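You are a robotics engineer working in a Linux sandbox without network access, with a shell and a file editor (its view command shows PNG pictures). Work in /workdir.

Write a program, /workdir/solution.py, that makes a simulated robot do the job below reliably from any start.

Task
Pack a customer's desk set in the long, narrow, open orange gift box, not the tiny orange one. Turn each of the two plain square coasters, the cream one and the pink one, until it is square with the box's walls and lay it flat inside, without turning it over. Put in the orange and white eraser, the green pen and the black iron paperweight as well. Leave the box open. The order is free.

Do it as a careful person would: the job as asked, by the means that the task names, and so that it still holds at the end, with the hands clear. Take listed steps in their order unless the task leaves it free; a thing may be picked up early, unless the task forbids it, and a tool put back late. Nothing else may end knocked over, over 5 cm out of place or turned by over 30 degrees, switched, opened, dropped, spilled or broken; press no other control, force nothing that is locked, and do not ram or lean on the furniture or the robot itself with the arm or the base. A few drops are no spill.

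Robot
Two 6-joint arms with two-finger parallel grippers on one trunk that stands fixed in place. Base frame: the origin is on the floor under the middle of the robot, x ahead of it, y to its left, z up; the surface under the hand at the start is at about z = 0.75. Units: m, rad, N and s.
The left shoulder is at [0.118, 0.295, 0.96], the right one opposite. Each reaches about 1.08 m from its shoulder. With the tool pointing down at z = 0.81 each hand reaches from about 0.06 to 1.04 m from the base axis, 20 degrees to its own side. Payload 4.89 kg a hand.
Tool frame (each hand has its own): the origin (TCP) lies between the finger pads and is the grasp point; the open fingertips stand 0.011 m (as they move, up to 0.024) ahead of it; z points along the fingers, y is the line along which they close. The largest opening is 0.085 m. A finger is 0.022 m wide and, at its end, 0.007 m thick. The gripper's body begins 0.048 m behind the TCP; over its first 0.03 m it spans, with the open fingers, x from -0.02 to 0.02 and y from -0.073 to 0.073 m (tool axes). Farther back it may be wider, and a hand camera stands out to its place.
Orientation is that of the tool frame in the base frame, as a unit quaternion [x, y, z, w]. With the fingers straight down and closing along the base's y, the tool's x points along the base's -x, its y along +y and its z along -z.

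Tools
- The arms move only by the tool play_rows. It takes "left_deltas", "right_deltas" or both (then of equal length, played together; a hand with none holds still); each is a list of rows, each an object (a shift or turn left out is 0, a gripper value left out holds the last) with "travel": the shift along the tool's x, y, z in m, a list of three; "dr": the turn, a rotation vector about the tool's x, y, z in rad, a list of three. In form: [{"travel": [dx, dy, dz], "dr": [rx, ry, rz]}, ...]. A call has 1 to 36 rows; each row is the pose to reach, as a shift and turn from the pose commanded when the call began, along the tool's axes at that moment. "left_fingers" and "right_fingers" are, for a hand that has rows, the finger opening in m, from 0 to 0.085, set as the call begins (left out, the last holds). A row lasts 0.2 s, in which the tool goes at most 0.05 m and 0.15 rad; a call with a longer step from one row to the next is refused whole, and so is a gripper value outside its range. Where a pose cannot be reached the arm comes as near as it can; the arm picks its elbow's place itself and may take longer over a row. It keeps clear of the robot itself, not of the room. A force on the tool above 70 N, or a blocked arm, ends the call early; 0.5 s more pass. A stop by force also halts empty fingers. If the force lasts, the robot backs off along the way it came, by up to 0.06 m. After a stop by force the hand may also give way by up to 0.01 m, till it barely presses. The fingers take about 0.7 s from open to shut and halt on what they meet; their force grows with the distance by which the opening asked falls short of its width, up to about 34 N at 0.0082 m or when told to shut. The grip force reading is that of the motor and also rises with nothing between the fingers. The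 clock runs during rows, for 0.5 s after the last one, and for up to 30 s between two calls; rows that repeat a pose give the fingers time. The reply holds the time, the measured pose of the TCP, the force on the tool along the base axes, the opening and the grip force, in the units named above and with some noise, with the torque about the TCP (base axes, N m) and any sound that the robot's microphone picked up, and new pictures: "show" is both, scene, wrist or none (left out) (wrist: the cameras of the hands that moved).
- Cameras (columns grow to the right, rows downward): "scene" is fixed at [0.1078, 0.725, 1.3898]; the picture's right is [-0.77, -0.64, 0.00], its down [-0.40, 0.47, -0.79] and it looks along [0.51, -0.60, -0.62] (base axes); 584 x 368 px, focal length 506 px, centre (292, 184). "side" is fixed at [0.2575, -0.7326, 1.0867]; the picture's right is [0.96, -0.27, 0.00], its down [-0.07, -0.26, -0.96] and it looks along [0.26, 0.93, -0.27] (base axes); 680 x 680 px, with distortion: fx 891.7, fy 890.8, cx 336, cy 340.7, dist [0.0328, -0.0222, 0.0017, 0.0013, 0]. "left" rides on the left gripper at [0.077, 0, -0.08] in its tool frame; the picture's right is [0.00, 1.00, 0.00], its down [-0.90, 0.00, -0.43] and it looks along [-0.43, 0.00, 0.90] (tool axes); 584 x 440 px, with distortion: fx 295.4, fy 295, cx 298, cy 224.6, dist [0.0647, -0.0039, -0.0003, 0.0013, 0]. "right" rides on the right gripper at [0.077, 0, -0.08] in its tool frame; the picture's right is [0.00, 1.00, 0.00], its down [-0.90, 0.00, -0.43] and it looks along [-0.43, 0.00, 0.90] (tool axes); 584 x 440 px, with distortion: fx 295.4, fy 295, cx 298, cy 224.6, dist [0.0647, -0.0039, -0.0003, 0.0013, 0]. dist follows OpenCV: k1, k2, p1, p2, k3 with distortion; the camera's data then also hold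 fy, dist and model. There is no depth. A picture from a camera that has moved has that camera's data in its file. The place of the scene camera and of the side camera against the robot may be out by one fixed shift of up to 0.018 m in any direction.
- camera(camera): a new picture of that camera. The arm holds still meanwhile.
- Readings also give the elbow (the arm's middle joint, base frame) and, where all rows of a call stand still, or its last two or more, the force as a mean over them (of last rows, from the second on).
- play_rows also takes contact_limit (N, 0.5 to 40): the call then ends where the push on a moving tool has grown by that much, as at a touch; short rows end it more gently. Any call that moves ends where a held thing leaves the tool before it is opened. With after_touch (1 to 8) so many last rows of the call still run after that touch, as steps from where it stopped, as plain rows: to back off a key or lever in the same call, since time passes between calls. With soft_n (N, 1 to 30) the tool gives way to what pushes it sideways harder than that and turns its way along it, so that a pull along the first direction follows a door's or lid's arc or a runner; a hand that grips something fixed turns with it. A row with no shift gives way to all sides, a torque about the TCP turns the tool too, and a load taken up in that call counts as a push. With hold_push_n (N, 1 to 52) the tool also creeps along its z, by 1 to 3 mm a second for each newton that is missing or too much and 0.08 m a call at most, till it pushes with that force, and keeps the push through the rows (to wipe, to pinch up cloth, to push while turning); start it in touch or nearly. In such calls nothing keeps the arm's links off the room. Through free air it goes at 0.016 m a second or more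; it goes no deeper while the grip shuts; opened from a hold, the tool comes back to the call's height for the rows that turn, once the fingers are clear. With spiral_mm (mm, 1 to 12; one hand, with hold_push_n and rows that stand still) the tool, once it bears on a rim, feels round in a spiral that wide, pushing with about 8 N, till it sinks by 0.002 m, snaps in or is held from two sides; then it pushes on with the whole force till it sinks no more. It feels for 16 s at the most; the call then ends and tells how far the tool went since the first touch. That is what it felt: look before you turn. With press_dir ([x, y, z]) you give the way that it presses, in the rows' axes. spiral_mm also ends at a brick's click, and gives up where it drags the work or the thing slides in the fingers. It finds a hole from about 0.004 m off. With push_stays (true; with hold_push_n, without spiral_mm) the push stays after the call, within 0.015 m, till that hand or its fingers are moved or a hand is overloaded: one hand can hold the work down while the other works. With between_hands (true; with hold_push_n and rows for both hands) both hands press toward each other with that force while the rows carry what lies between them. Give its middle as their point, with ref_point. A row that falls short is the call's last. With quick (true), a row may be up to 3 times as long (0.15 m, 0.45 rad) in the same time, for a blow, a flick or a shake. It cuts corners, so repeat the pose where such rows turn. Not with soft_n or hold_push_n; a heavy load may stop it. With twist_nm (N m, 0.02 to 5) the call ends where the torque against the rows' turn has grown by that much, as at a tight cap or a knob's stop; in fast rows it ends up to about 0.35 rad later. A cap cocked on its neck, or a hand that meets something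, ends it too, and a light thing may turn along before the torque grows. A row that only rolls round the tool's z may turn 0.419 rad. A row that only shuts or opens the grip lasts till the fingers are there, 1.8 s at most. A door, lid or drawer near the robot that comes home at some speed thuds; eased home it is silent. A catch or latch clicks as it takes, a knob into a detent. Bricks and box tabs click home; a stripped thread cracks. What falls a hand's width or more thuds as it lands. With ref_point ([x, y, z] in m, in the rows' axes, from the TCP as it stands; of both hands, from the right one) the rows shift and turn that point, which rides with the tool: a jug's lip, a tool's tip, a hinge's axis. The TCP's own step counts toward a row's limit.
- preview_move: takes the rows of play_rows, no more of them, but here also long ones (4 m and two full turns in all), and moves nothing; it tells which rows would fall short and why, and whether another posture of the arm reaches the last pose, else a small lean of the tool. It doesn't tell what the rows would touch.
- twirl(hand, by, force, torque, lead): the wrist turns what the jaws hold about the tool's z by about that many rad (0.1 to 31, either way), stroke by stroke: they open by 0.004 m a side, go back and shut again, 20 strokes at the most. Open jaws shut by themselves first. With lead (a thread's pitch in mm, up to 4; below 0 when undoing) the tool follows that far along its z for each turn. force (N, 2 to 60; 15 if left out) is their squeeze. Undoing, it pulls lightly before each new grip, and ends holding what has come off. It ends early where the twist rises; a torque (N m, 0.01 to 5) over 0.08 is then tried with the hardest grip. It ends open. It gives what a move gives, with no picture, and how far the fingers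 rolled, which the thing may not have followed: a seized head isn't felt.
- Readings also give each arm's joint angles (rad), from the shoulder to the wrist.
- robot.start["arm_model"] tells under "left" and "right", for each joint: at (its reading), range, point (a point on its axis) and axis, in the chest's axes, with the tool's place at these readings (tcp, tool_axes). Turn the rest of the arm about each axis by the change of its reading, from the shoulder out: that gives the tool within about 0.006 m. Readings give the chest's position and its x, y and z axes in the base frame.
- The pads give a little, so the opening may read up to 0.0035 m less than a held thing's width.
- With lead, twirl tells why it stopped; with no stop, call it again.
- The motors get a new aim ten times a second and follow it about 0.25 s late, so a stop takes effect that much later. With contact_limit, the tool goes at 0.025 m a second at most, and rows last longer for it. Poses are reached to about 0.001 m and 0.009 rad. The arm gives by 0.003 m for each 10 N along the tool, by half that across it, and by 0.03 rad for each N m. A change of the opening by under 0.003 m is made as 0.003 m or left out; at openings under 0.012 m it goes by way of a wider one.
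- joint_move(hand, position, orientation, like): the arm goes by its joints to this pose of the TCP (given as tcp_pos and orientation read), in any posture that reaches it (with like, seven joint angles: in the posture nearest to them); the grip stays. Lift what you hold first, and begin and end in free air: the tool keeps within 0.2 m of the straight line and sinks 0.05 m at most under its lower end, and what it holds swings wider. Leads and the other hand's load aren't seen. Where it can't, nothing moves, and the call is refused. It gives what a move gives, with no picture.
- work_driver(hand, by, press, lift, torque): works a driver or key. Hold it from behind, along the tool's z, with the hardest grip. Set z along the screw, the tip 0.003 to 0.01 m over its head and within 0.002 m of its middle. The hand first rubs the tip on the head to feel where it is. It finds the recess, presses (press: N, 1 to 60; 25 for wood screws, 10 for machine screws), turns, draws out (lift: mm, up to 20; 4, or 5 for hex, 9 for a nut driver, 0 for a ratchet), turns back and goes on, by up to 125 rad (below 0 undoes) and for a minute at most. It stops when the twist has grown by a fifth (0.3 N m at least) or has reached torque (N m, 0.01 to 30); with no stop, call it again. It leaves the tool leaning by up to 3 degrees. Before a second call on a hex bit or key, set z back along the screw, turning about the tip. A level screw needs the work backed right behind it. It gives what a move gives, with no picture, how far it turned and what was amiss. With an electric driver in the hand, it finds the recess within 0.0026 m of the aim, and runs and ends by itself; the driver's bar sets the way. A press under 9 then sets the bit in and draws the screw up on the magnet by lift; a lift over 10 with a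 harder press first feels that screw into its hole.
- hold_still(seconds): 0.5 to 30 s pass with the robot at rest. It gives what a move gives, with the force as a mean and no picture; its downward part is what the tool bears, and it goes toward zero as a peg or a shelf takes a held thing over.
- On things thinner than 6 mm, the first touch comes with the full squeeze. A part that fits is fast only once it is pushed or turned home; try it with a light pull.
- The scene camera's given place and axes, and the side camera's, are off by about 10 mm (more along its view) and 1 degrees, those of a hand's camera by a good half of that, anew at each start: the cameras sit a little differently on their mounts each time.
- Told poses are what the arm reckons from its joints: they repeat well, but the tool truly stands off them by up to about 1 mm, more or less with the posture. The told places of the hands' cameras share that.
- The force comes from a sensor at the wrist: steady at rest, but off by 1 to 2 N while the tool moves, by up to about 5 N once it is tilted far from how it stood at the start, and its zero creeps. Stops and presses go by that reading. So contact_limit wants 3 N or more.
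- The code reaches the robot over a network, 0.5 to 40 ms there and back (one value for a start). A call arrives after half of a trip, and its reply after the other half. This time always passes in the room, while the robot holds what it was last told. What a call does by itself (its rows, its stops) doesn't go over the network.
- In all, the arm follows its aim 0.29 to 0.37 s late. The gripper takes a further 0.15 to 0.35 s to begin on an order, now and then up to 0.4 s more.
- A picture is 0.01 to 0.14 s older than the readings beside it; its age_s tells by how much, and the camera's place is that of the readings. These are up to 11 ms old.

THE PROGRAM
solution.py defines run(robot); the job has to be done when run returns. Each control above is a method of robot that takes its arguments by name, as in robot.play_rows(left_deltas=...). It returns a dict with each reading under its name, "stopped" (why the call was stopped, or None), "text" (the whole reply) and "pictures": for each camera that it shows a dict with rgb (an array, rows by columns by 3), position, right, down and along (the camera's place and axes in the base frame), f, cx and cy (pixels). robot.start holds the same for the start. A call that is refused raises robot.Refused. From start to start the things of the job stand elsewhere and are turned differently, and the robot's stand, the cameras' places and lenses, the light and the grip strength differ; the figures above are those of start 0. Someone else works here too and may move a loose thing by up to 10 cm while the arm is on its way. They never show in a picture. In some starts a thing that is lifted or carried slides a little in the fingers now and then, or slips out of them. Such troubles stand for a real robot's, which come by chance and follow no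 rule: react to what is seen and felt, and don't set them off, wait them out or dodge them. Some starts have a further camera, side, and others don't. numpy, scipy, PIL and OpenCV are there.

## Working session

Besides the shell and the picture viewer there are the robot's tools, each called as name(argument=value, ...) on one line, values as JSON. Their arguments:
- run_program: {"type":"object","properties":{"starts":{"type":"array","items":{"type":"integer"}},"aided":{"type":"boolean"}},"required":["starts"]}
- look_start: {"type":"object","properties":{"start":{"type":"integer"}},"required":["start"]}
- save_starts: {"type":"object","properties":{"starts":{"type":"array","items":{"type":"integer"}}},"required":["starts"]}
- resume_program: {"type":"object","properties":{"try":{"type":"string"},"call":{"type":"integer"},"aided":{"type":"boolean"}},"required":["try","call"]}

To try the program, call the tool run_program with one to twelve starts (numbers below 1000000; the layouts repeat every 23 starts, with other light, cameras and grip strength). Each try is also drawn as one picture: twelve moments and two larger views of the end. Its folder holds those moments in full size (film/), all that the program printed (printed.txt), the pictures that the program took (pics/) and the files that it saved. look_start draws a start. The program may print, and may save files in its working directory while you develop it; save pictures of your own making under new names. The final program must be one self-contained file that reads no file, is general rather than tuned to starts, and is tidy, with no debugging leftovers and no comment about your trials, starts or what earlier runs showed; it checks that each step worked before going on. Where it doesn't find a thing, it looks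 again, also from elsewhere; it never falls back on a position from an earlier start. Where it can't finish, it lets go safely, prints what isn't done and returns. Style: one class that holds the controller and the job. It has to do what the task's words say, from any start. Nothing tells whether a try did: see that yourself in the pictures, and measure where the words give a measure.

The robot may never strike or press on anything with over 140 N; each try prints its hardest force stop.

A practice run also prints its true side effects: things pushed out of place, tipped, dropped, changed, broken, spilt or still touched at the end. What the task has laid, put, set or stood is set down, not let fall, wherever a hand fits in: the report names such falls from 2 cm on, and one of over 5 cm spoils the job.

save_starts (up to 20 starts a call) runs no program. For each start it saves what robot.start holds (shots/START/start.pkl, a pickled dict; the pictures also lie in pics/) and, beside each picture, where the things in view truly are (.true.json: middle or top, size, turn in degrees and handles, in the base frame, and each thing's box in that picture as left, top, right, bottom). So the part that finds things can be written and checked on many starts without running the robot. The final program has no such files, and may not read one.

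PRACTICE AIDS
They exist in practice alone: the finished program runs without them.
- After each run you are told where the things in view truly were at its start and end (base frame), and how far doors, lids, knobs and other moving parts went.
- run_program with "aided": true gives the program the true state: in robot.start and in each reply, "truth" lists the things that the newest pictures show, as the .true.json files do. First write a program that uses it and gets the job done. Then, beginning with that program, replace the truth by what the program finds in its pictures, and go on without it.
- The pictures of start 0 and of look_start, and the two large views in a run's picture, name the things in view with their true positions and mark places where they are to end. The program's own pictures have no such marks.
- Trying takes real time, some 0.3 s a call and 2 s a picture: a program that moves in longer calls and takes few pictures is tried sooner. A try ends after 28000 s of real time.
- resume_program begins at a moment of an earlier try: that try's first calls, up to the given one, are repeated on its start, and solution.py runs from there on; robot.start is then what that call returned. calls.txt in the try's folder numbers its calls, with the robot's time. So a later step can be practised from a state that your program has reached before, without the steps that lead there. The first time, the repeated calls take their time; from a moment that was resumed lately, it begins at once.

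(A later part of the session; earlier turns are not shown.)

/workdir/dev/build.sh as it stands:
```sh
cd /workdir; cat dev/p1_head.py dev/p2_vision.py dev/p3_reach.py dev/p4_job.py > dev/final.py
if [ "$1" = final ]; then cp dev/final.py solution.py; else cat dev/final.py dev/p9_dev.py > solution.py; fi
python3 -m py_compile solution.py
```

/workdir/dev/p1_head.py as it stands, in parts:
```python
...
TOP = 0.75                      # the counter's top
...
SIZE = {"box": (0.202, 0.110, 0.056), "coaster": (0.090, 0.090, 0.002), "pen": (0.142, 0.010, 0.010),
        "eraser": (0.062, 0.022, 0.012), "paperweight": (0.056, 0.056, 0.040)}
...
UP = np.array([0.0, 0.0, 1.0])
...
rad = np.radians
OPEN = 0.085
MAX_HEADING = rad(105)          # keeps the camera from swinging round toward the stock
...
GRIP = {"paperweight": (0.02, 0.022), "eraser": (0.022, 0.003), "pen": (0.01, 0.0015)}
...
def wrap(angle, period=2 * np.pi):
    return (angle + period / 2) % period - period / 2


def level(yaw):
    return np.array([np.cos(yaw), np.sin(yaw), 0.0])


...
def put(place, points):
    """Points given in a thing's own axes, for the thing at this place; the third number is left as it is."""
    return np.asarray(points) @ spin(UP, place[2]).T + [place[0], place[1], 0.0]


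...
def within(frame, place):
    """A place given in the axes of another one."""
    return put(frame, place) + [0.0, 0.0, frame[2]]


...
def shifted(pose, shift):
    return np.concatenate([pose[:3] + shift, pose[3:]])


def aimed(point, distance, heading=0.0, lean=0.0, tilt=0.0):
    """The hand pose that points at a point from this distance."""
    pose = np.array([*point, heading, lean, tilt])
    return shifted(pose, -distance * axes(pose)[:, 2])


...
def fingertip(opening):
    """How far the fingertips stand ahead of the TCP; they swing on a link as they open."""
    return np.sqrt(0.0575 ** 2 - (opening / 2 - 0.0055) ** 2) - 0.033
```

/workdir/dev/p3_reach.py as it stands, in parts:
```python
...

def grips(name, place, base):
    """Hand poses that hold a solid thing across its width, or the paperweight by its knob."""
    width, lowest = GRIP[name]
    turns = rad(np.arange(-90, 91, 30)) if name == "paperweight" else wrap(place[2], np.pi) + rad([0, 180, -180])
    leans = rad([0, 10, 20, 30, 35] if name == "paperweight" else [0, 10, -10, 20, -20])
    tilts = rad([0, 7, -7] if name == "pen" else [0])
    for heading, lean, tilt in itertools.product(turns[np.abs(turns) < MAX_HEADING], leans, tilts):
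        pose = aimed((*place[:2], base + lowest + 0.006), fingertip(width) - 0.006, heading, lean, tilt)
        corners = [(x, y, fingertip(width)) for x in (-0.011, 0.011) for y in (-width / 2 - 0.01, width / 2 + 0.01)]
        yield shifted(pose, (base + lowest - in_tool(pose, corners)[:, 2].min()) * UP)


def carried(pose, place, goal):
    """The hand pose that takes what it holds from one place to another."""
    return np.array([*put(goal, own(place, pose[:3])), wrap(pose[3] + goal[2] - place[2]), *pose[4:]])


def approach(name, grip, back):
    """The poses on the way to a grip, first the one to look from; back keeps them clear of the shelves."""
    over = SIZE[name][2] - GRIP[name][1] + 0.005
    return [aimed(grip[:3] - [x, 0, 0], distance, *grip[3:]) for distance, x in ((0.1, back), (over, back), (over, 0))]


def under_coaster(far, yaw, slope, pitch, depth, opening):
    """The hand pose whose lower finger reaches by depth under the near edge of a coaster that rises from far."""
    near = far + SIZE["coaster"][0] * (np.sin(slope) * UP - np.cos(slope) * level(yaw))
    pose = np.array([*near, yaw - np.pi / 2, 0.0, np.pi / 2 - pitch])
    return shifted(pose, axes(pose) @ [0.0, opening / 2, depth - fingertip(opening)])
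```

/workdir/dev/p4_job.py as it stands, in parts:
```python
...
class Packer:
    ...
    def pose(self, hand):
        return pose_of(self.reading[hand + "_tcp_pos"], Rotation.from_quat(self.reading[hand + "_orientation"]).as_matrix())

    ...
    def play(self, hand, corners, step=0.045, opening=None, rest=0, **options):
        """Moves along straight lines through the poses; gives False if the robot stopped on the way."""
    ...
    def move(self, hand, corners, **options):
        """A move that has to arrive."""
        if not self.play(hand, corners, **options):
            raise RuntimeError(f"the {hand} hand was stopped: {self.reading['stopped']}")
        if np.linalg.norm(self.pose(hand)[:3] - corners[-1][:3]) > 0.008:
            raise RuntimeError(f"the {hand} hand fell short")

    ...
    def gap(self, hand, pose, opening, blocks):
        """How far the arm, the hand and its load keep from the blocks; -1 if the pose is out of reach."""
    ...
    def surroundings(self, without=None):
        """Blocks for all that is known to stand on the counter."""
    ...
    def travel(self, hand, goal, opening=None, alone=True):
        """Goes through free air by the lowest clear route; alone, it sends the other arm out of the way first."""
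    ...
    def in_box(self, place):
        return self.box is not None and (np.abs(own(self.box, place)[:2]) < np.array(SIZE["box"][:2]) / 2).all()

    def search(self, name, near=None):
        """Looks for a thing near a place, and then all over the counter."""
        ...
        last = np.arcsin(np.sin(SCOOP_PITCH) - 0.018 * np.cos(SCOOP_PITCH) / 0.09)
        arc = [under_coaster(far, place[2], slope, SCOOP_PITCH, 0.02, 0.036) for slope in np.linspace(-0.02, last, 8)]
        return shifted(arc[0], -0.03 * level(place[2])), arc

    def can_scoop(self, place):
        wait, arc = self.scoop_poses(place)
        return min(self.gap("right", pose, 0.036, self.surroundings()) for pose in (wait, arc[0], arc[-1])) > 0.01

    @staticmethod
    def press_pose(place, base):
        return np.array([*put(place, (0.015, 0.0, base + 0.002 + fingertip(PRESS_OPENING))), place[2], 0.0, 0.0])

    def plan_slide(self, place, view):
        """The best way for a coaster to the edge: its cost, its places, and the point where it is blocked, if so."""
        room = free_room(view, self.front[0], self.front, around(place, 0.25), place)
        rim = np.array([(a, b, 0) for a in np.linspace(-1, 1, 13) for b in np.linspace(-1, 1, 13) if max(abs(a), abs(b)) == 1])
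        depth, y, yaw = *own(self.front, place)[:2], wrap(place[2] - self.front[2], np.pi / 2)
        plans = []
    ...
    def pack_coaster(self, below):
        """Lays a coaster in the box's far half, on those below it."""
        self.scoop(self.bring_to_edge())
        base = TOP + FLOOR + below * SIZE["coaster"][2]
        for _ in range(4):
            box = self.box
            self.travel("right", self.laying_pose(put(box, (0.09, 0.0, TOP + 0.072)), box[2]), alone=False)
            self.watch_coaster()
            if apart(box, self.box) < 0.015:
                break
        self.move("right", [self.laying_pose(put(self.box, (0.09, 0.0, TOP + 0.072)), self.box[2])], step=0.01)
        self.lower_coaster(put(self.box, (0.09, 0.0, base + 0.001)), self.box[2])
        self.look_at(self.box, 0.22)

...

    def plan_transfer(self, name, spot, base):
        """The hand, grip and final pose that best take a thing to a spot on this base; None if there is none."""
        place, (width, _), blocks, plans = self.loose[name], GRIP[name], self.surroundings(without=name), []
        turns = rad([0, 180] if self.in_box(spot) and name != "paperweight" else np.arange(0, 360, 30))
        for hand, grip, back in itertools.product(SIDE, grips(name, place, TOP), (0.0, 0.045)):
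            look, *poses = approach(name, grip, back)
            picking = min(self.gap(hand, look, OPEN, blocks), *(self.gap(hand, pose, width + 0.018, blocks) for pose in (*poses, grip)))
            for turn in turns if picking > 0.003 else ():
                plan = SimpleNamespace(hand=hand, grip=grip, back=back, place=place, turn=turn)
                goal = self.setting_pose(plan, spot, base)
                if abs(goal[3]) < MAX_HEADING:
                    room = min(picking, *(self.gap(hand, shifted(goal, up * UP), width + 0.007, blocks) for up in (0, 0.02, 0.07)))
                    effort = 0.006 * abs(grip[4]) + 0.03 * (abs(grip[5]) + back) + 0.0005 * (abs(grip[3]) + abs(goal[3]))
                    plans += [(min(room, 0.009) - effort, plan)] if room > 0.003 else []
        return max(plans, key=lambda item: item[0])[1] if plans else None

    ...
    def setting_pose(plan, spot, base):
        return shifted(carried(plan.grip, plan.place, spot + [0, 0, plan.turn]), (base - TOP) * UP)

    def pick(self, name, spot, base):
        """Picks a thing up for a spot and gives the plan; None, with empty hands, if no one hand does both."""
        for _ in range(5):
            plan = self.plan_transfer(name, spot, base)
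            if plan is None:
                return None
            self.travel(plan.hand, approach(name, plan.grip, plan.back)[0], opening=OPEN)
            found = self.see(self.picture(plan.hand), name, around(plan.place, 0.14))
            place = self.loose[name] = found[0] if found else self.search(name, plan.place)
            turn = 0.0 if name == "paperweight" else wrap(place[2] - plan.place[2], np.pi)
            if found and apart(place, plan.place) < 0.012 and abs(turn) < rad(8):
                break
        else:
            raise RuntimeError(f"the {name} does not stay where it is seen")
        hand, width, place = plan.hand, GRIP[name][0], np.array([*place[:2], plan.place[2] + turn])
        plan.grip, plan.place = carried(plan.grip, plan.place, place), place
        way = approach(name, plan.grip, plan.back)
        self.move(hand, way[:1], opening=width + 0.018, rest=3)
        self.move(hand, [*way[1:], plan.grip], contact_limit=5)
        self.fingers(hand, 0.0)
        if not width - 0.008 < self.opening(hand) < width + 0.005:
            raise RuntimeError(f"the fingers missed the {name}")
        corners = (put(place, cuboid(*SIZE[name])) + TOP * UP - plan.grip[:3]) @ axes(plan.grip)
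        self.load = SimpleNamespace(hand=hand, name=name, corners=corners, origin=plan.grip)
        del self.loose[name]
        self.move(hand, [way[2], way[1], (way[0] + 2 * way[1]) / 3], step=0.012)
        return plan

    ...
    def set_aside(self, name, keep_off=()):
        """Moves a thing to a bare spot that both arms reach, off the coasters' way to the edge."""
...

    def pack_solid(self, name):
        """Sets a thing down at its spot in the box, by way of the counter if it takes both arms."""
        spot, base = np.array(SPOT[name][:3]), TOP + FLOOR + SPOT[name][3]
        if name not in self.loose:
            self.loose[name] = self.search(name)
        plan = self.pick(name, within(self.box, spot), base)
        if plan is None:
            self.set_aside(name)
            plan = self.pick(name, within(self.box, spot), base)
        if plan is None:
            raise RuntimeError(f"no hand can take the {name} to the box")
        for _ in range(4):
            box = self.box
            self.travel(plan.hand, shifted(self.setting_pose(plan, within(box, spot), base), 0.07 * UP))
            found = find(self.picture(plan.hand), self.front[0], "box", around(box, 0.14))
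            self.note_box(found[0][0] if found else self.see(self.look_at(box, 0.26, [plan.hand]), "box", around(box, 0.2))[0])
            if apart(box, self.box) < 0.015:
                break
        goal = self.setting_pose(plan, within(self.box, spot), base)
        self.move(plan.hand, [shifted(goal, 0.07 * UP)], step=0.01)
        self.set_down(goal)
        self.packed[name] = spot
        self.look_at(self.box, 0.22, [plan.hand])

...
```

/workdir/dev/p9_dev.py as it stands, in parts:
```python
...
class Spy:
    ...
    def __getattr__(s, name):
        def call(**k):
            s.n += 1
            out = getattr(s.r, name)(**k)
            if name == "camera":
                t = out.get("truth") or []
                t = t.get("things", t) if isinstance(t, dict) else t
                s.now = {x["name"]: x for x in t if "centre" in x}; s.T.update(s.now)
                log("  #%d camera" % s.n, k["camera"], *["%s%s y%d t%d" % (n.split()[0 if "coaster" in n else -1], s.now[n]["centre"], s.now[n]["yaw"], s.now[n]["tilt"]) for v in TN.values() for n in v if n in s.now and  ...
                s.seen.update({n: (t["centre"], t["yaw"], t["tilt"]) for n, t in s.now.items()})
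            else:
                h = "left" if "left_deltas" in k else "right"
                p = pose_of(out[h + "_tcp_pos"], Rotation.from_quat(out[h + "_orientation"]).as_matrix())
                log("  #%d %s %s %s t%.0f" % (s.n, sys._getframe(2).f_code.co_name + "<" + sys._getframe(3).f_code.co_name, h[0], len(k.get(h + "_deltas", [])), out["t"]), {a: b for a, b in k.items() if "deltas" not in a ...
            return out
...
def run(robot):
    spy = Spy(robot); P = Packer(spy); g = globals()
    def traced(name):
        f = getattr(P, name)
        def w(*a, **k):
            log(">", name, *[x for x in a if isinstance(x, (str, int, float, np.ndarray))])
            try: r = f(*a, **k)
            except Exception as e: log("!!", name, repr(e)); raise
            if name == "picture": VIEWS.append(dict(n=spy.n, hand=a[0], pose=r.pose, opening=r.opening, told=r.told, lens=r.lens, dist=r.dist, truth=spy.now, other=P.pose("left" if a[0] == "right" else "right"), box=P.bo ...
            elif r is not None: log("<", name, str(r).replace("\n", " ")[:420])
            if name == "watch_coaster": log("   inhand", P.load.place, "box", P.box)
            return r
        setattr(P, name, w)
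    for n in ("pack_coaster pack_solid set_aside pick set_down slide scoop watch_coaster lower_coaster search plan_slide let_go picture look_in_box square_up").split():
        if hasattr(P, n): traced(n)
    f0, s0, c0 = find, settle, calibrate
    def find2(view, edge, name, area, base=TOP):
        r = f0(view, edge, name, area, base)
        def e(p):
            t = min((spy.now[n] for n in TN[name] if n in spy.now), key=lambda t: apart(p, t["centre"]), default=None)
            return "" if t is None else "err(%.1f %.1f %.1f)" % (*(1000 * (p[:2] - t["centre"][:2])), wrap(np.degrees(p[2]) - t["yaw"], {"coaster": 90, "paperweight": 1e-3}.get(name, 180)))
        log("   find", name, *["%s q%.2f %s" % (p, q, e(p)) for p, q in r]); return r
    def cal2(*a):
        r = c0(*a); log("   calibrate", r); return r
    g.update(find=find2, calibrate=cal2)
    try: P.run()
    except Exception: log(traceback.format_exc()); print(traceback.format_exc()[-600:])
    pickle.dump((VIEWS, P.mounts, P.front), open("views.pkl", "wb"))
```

```bash
cd /workdir; python3 - <<'E'
s=open('dev/p3_reach.py').read()
a=s.index('def grips'); b=s.index('def carried')
s=s[:a]+'''def hand_over(place, height, opening, lean):
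    """The hand pose over a place at which the lowest corner of the leaning fingers is at this height."""
    return aimed((*place[:2], height + 0.011 * abs(np.sin(lean)) + 0.005 * np.cos(lean)), fingertip(opening) - 0.005, place[2], lean)


def grips(name, place):
    """Hand poses that hold a solid thing across its width, or the paperweight by its knob."""
    width, lowest = GRIP[name]
    headings = rad(np.arange(-90, 91, 30)) if name == "paperweight" else wrap(place[2], np.pi) + rad([0, 180, -180])
    leans = rad([0, 10, 20, 30, 35] if name == "paperweight" else [0, 10, -10, 20, -20])
    return [hand_over((*place[:2], heading), TOP + lowest, width, lean)
            for heading in headings for lean in leans if abs(heading) < MAX_HEADING]


def backed(pose, distance):
    return aimed(pose[:3], distance, *pose[3:])


'''+s[b:]
a=s.index('def approach'); b=s.index('def under_coaster'); s=s[:a]+s[b:]
open('dev/p3_reach.py','w').write(s)
s=open('dev/p4_job.py').read()
a=s.index('    def plan_transfer'); b=s.index('    @staticmethod\n    def setting_pose')
s=s[:a]+'''    def free_grips(self, name):
        """The ways to pick a thing up where it lies, as (hand, pose, clearance)."""
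        blocks, opening = self.surroundings(without=name), GRIP[name][0] + 0.018
        ways = [(hand, grip, min(self.gap(hand, backed(grip, 0.1), OPEN, blocks), self.gap(hand, grip, opening, blocks),
                                 self.gap(hand, backed(grip, 0.04), opening, blocks)))
                for hand in SIDE for grip in grips(name, self.loose[name])]
        return [way for way in ways if way[2] > 0.003]

    def plan_transfer(self, name, spot, base):
        """The hand, grip and turn that best take a thing to a spot on this base; None if there is none."""
        blocks, opening, plans = self.surroundings(without=name), GRIP[name][0] + 0.007, []
        turns = rad([0, 180] if self.in_box(spot) and name != "paperweight" else np.arange(0, 360, 30))
        for (hand, grip, picking), turn in itertools.product(self.free_grips(name), turns):
            plan = SimpleNamespace(hand=hand, grip=grip, place=self.loose[name], turn=turn)
            goal = self.setting_pose(plan, spot, base)
            if abs(goal[3]) < MAX_HEADING:
                room = min(picking, *(self.gap(hand, shifted(goal, up * UP), opening, blocks) for up in (0, 0.02, 0.07)))
                effort = 0.006 * abs(grip[4]) + 0.0005 * (abs(grip[3]) + abs(goal[3]))
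                plans += [(min(room, 0.009) - effort, plan)] if room > 0.003 else []
        return max(plans, key=lambda item: item[0])[1] if plans else None

'''+s[b:]
s=s.replace("approach(name, plan.grip, plan.back)[0]","backed(plan.grip, 0.1)")
s=s.replace('''        way = approach(name, plan.grip, plan.back)
        self.move(hand, way[:1], opening=width + 0.018, rest=3)
        self.move(hand, [*way[1:], plan.grip], contact_limit=5)
''','''        self.move(hand, [backed(plan.grip, 0.04)], step=0.01, opening=width + 0.018)
        self.move(hand, [plan.grip], contact_limit=5)
''')
s=s.replace("self.move(hand, [way[2], way[1], (way[0] + 2 * way[1]) / 3], step=0.012)","self.move(hand, [backed(plan.grip, 0.05)], step=0.012)")
s=s.replace('''    def pack_solid(self, name):''','''    def draw_forward(self, name):
        """Rakes a thing that lies too near the shelves toward the robot with the fingertips."""
        behind = put((*self.loose[name][:2], self.front[2]), (SIZE[name][1] / 2 + 0.028, 0.0, self.front[2]))
        for hand, lean in itertools.product(SIDE, rad([35, 42])):
            start = hand_over(behind, TOP + 0.002, 0.02, lean)
            way = [backed(start, 0.1), backed(start, 0.03), start, shifted(start, -0.065 * level(behind[2]))]
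            if min(self.gap(hand, pose, 0.02, self.surroundings(without=name)) for pose in way) > 0.003:
                self.travel(hand, way[0], opening=0.02)
                self.move(hand, way[1:2], step=0.02)
                self.play(hand, way[2:], contact_limit=6)
                self.move(hand, [shifted(self.pose(hand), 0.05 * UP)], step=0.02)
                self.loose[name] = self.search(name, self.loose[name])
                return
        raise RuntimeError(f"no hand gets at the {name}")

    def pack_solid(self, name):''')
s=s.replace('''        plan = self.pick(name, within(self.box, spot), base)
        if plan is None:
            self.set_aside(name)
            plan = self.pick(name, within(self.box, spot), base)
        if plan is None:
            raise''','''        for _ in range(4):
            plan = self.pick(name, within(self.box, spot), base)
            if plan:
                break
            (self.set_aside if self.free_grips(name) else self.draw_forward)(name)
        else:
            raise''')
open('dev/p4_job.py','w').write(s)
s=open('dev/p9_dev.py').read().replace("set_aside pick","set_aside draw_forward pick"); open('dev/p9_dev.py','w').write(s)
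E
sh dev/build.sh; python3 dev/tp.py | tail -23 | cut -c1-10,38- | sed -n '4,5p;13p'
```

```text
 3 az  92 | pap l [ 0 10  0] 0.005 | era l [57  0  0] 0.009 | pen l [84  0  0] 0.007 0.4s
 4 az  71 | pap Rll [ 0 10  0] 0.008 | era l [9 0 0] 0.009 | pen l [8 0 0] 0.007 1.3s
12 az  27 | pap l [0 0 0] 0.007 | era l [69  0  0] 0.009 | pen NONE R 1.0s
```

run_program(starts=[0], aided=true)

```text
start 0: the program ran to its end; ended at 83 s after 46 calls; force stops 0; side effects: coaster is still touched; picture: runs/008_start0/film.png
truly, at the start (base frame, m): cream pulp coaster middle [0.544, 0.066, 0.751], turned -172.0 degrees; small persimmon gift box top [0.541, -0.211, 0.753], turned -131.0 degrees; pink pulp coaster middle [0.511, 0.196, 0.751], turned 8.0 degrees; pen middle [0.818, 0.347, 0.755], turned -9.0 degrees; eraser middle [0.538, 0.456, 0.756], turned -115.0 degrees; iron paperweight middle [0.696, 0.246, 0.77], turned -44.0 degrees; orange trinket box lid middle [0.758, -0.173, 0.857], turned -88.0 degrees; small persimmon gift box middle [0.541, -0.211, 0.778], turned -131.0 degrees; grass greeting card pack middle [0.635, 0.41, 0.753], turned -91.0 degrees; wave greeting card pack middle [0.532, 0.66, 0.753], turned -90.0 degrees; vine greeting card pack middle [0.75, 0.47, 0.753], turned -88.0 degrees; blossom greeting card pack middle [0.632, 0.7, 0.753], turned -87.0 degrees; scroll letter envelope pack middle [0.927, 0.478, 0.967], turned -90.0 degrees; large persimmon gift box lid middle [0.79, -0.205, 0.794], turned -89.0 degrees; orange trinket box middle [0.832, -0.17, 0.841], turned -88.0 degrees; grass letter envelope pack middle [0.929, 0.638, 0.967], turned -90.0 degrees
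truly, at the end (base frame, m): cream pulp coaster middle [0.547, 0.001, 0.751], turned -167.0 degrees; small persimmon gift box top [0.541, -0.211, 0.753], turned -131.0 degrees; pink pulp coaster middle [0.511, 0.196, 0.751], turned 8.0 degrees; pen middle [0.818, 0.347, 0.755], turned -9.0 degrees; eraser middle [0.538, 0.456, 0.756], turned -115.0 degrees; iron paperweight middle [0.696, 0.246, 0.77], turned -44.0 degrees; lozenge greeting card pack middle [0.79, 0.1, 0.753], turned -89.0 degrees; small persimmon gift box middle [0.541, -0.211, 0.778], turned -131.0 degrees; orange trinket box lid middle [0.758, -0.173, 0.857], turned -88.0 degrees; grass greeting card pack middle [0.635, 0.41, 0.753], turned -91.0 degrees; large persimmon gift box middle [0.79, -0.205, 0.784], turned -89.0 degrees; large persimmon gift box lid middle [0.79, -0.205, 0.794], turned -89.0 degrees; orange trinket box middle [0.832, -0.17, 0.841], turned -88.0 degrees; wave greeting card pack middle [0.532, 0.66, 0.753], turned -90.0 degrees; twelfth counter door middle [0.472, 0.068, 0.373], turned to 0.0 degrees (shut 0.0, open 100.0); blossom greeting card pack middle [0.632, 0.7, 0.753], turned -87.0 degrees
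truly, parts that move: twelfth counter door turns from 0 (shut) to 100 (open) degrees: 0 at the start, 0 to 0 on the way, 0 at the end
~~~~~~~^^^^^^^^^^^
  File "solution.py", line 1033, in w
    try: r = f(*a, **k)
             ~^^^^^^^^^
  File "solution.py", line 758, in slide
    view = self.picture(hand)
  File "solution.py", line 1033, in w
    try: r = f(*a, **k)
             ~^^^^^^^^^
  File "solution.py", line 642, in picture
    picture = self.robot.camera(camera=hand)["pictures"][hand]
              ~~~~~~~~~~~~~~~~~^^^^^^^^^^^^^
  File "solution.py", line 1018, in call
    s.seen.update({n: (t["centre"], t["yaw"], t["tilt"]) for n, t in s.now.items()})
                                    ~^^^^^^^
KeyError: 'yaw'
```

```bash
cd /workdir; sed -i 's/s.now = {x\["name"\]: x for x in t if "centre" in x}/s.now = {x["name"]: {"yaw": 0, "tilt": 0, **x} for x in t if "centre" in x}/' dev/p9_dev.py; sh dev/build.sh; wc -l dev/final.py; tail -32 runs/008_start0/log.txt | head -18 | cut -c1-260; grep -n "cream" runs/008_start0/log.txt | cut -c1-200
```

```text
999 dev/final.py
         ~~~~~^^
  File "solution.py", line 989, in run
    step()
    ~~~~^^
  File "solution.py", line 984, in <lambda>
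    steps = [("first coaster", lambda: self.pack_coaster(0)), ("second coaster", lambda: self.pack_coaster(1))]
                                       ~~~~~~~~~~~~~~~~~^^^
  File "solution.py", line 1033, in w
    try: r = f(*a, **k)
             ~^^^^^^^^^
  File "solution.py", line 842, in pack_coaster
    self.scoop(self.bring_to_edge())
               ~~~~~~~~~~~~~~~~~~^^
  File "solution.py", line 789, in bring_to_edge
    self.slide(plan.path)
    ~~~~~~~~~~^^^^^^^^^^^
  File "solution.py", line 1033, in w
    try: r = f(*a, **k)
5:  #4 camera left cream[0.544, 0.066, 0.751] y-172 t0 pink[0.511, 0.196, 0.751] y8 t0 pen[0.818, 0.347, 0.755] y-9 t0 eraser[0.538, 0.456, 0.756] y-115 t0 paperweight[0.696, 0.246, 0.77] y-44 t0
74:  #46 camera right cream[0.547, 0.001, 0.751] y-167 t0
```

run_program(starts=[0], aided=true)

```text
start 0: the program ran to its end; ended at 344 s after 176 calls; force stops 0; side effects: none; picture: runs/009_start0/film.png
truly, at the start (base frame, m): cream pulp coaster middle [0.544, 0.066, 0.751], turned -172.0 degrees; small persimmon gift box top [0.541, -0.211, 0.753], turned -131.0 degrees; pink pulp coaster middle [0.511, 0.196, 0.751], turned 8.0 degrees; pen middle [0.818, 0.347, 0.755], turned -9.0 degrees; eraser middle [0.538, 0.456, 0.756], turned -115.0 degrees; iron paperweight middle [0.696, 0.246, 0.77], turned -44.0 degrees; orange trinket box lid middle [0.758, -0.173, 0.857], turned -88.0 degrees; small persimmon gift box middle [0.541, -0.211, 0.778], turned -131.0 degrees; grass greeting card pack middle [0.635, 0.41, 0.753], turned -91.0 degrees; wave greeting card pack middle [0.532, 0.66, 0.753], turned -90.0 degrees; vine greeting card pack middle [0.75, 0.47, 0.753], turned -88.0 degrees; blossom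 greeting card pack middle [0.632, 0.7, 0.753], turned -87.0 degrees; scroll letter envelope pack middle [0.927, 0.478, 0.967], turned -90.0 degrees; large persimmon gift box lid middle [0.79, -0.205, 0.794], turned -89.0 degrees; orange trinket box middle [0.832, -0.17, 0.841], turned -88.0 degrees; grass letter envelope pack middle [0.929, 0.638, 0.967], turned -90.0 degrees
truly, at the end (base frame, m): cream pulp coaster middle [0.572, -0.176, 0.754], turned -131.0 degrees; small persimmon gift box top [0.541, -0.211, 0.753], turned -131.0 degrees; pink pulp coaster middle [0.573, -0.176, 0.756], turned 49.0 degrees; pen middle [0.538, -0.218, 0.761], turned 81.0 degrees; eraser middle [0.574, -0.176, 0.763], turned 93.0 degrees; iron paperweight middle [0.493, -0.247, 0.773], turned 35.0 degrees; orange trinket box lid middle [0.758, -0.173, 0.857], turned -88.0 degrees; small persimmon gift box middle [0.541, -0.211, 0.778], turned -131.0 degrees; large persimmon gift box lid middle [0.79, -0.205, 0.794], turned -89.0 degrees; small black vine gift box lid middle [0.558, -0.64, 0.787], turned -92.0 degrees; orange trinket box middle [0.832, -0.17, 0.841], turned -88.0 degrees; lozenge postcard pack middle [0.929, -0.232, 1.054], turned -90.0 degrees; large persimmon gift box middle [0.79, -0.205, 0.784], turned -89.0 degrees; small persimmon gift box lid middle [0.65, -0.43, 0.772], turned 0.0 degrees; small black vine gift box middle [0.558, -0.64, 0.778], turned -92.0 degrees; black trinket box lid middle [0.687, -0.632, 0.861], turned -89.0 degrees
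truly, parts that move: twelfth counter door turns from 0 (shut) to 100 (open) degrees: 0 at the start, 0 to 0 on the way, 0 at the end; thirteenth counter door turns from 0 (shut) to 100 (open) degrees: 0 at the start, 0 to 0 on the way, 0 at the end; eleventh counter door turns from 0 (shut) to 100 (open) degrees: 0 at the start, 0 to 0 on the way, 0 at the end
ons):
           ~~~~~~~~~^^^^^^^^^^^^^^^^^^^^^^^^^^
  File "solution.py", line 573, in play
    self.reading = self.robot.play_rows(**{hand + "_deltas": rows}, **fingers, **options)
                   ~~~~~~~~~~~~~~~~~~~~^^^^^^^^^^^^^^^^^^^^^^^^^^^^^^^^^^^^^^^^^^^^^^^^^^
  File "solution.py", line 1012, in call
    out = getattr(s.r, name)(**k)
           ~~~~~~~~~~~~^^
Refused: row 1 steps farther than a row can; nothing moved
```

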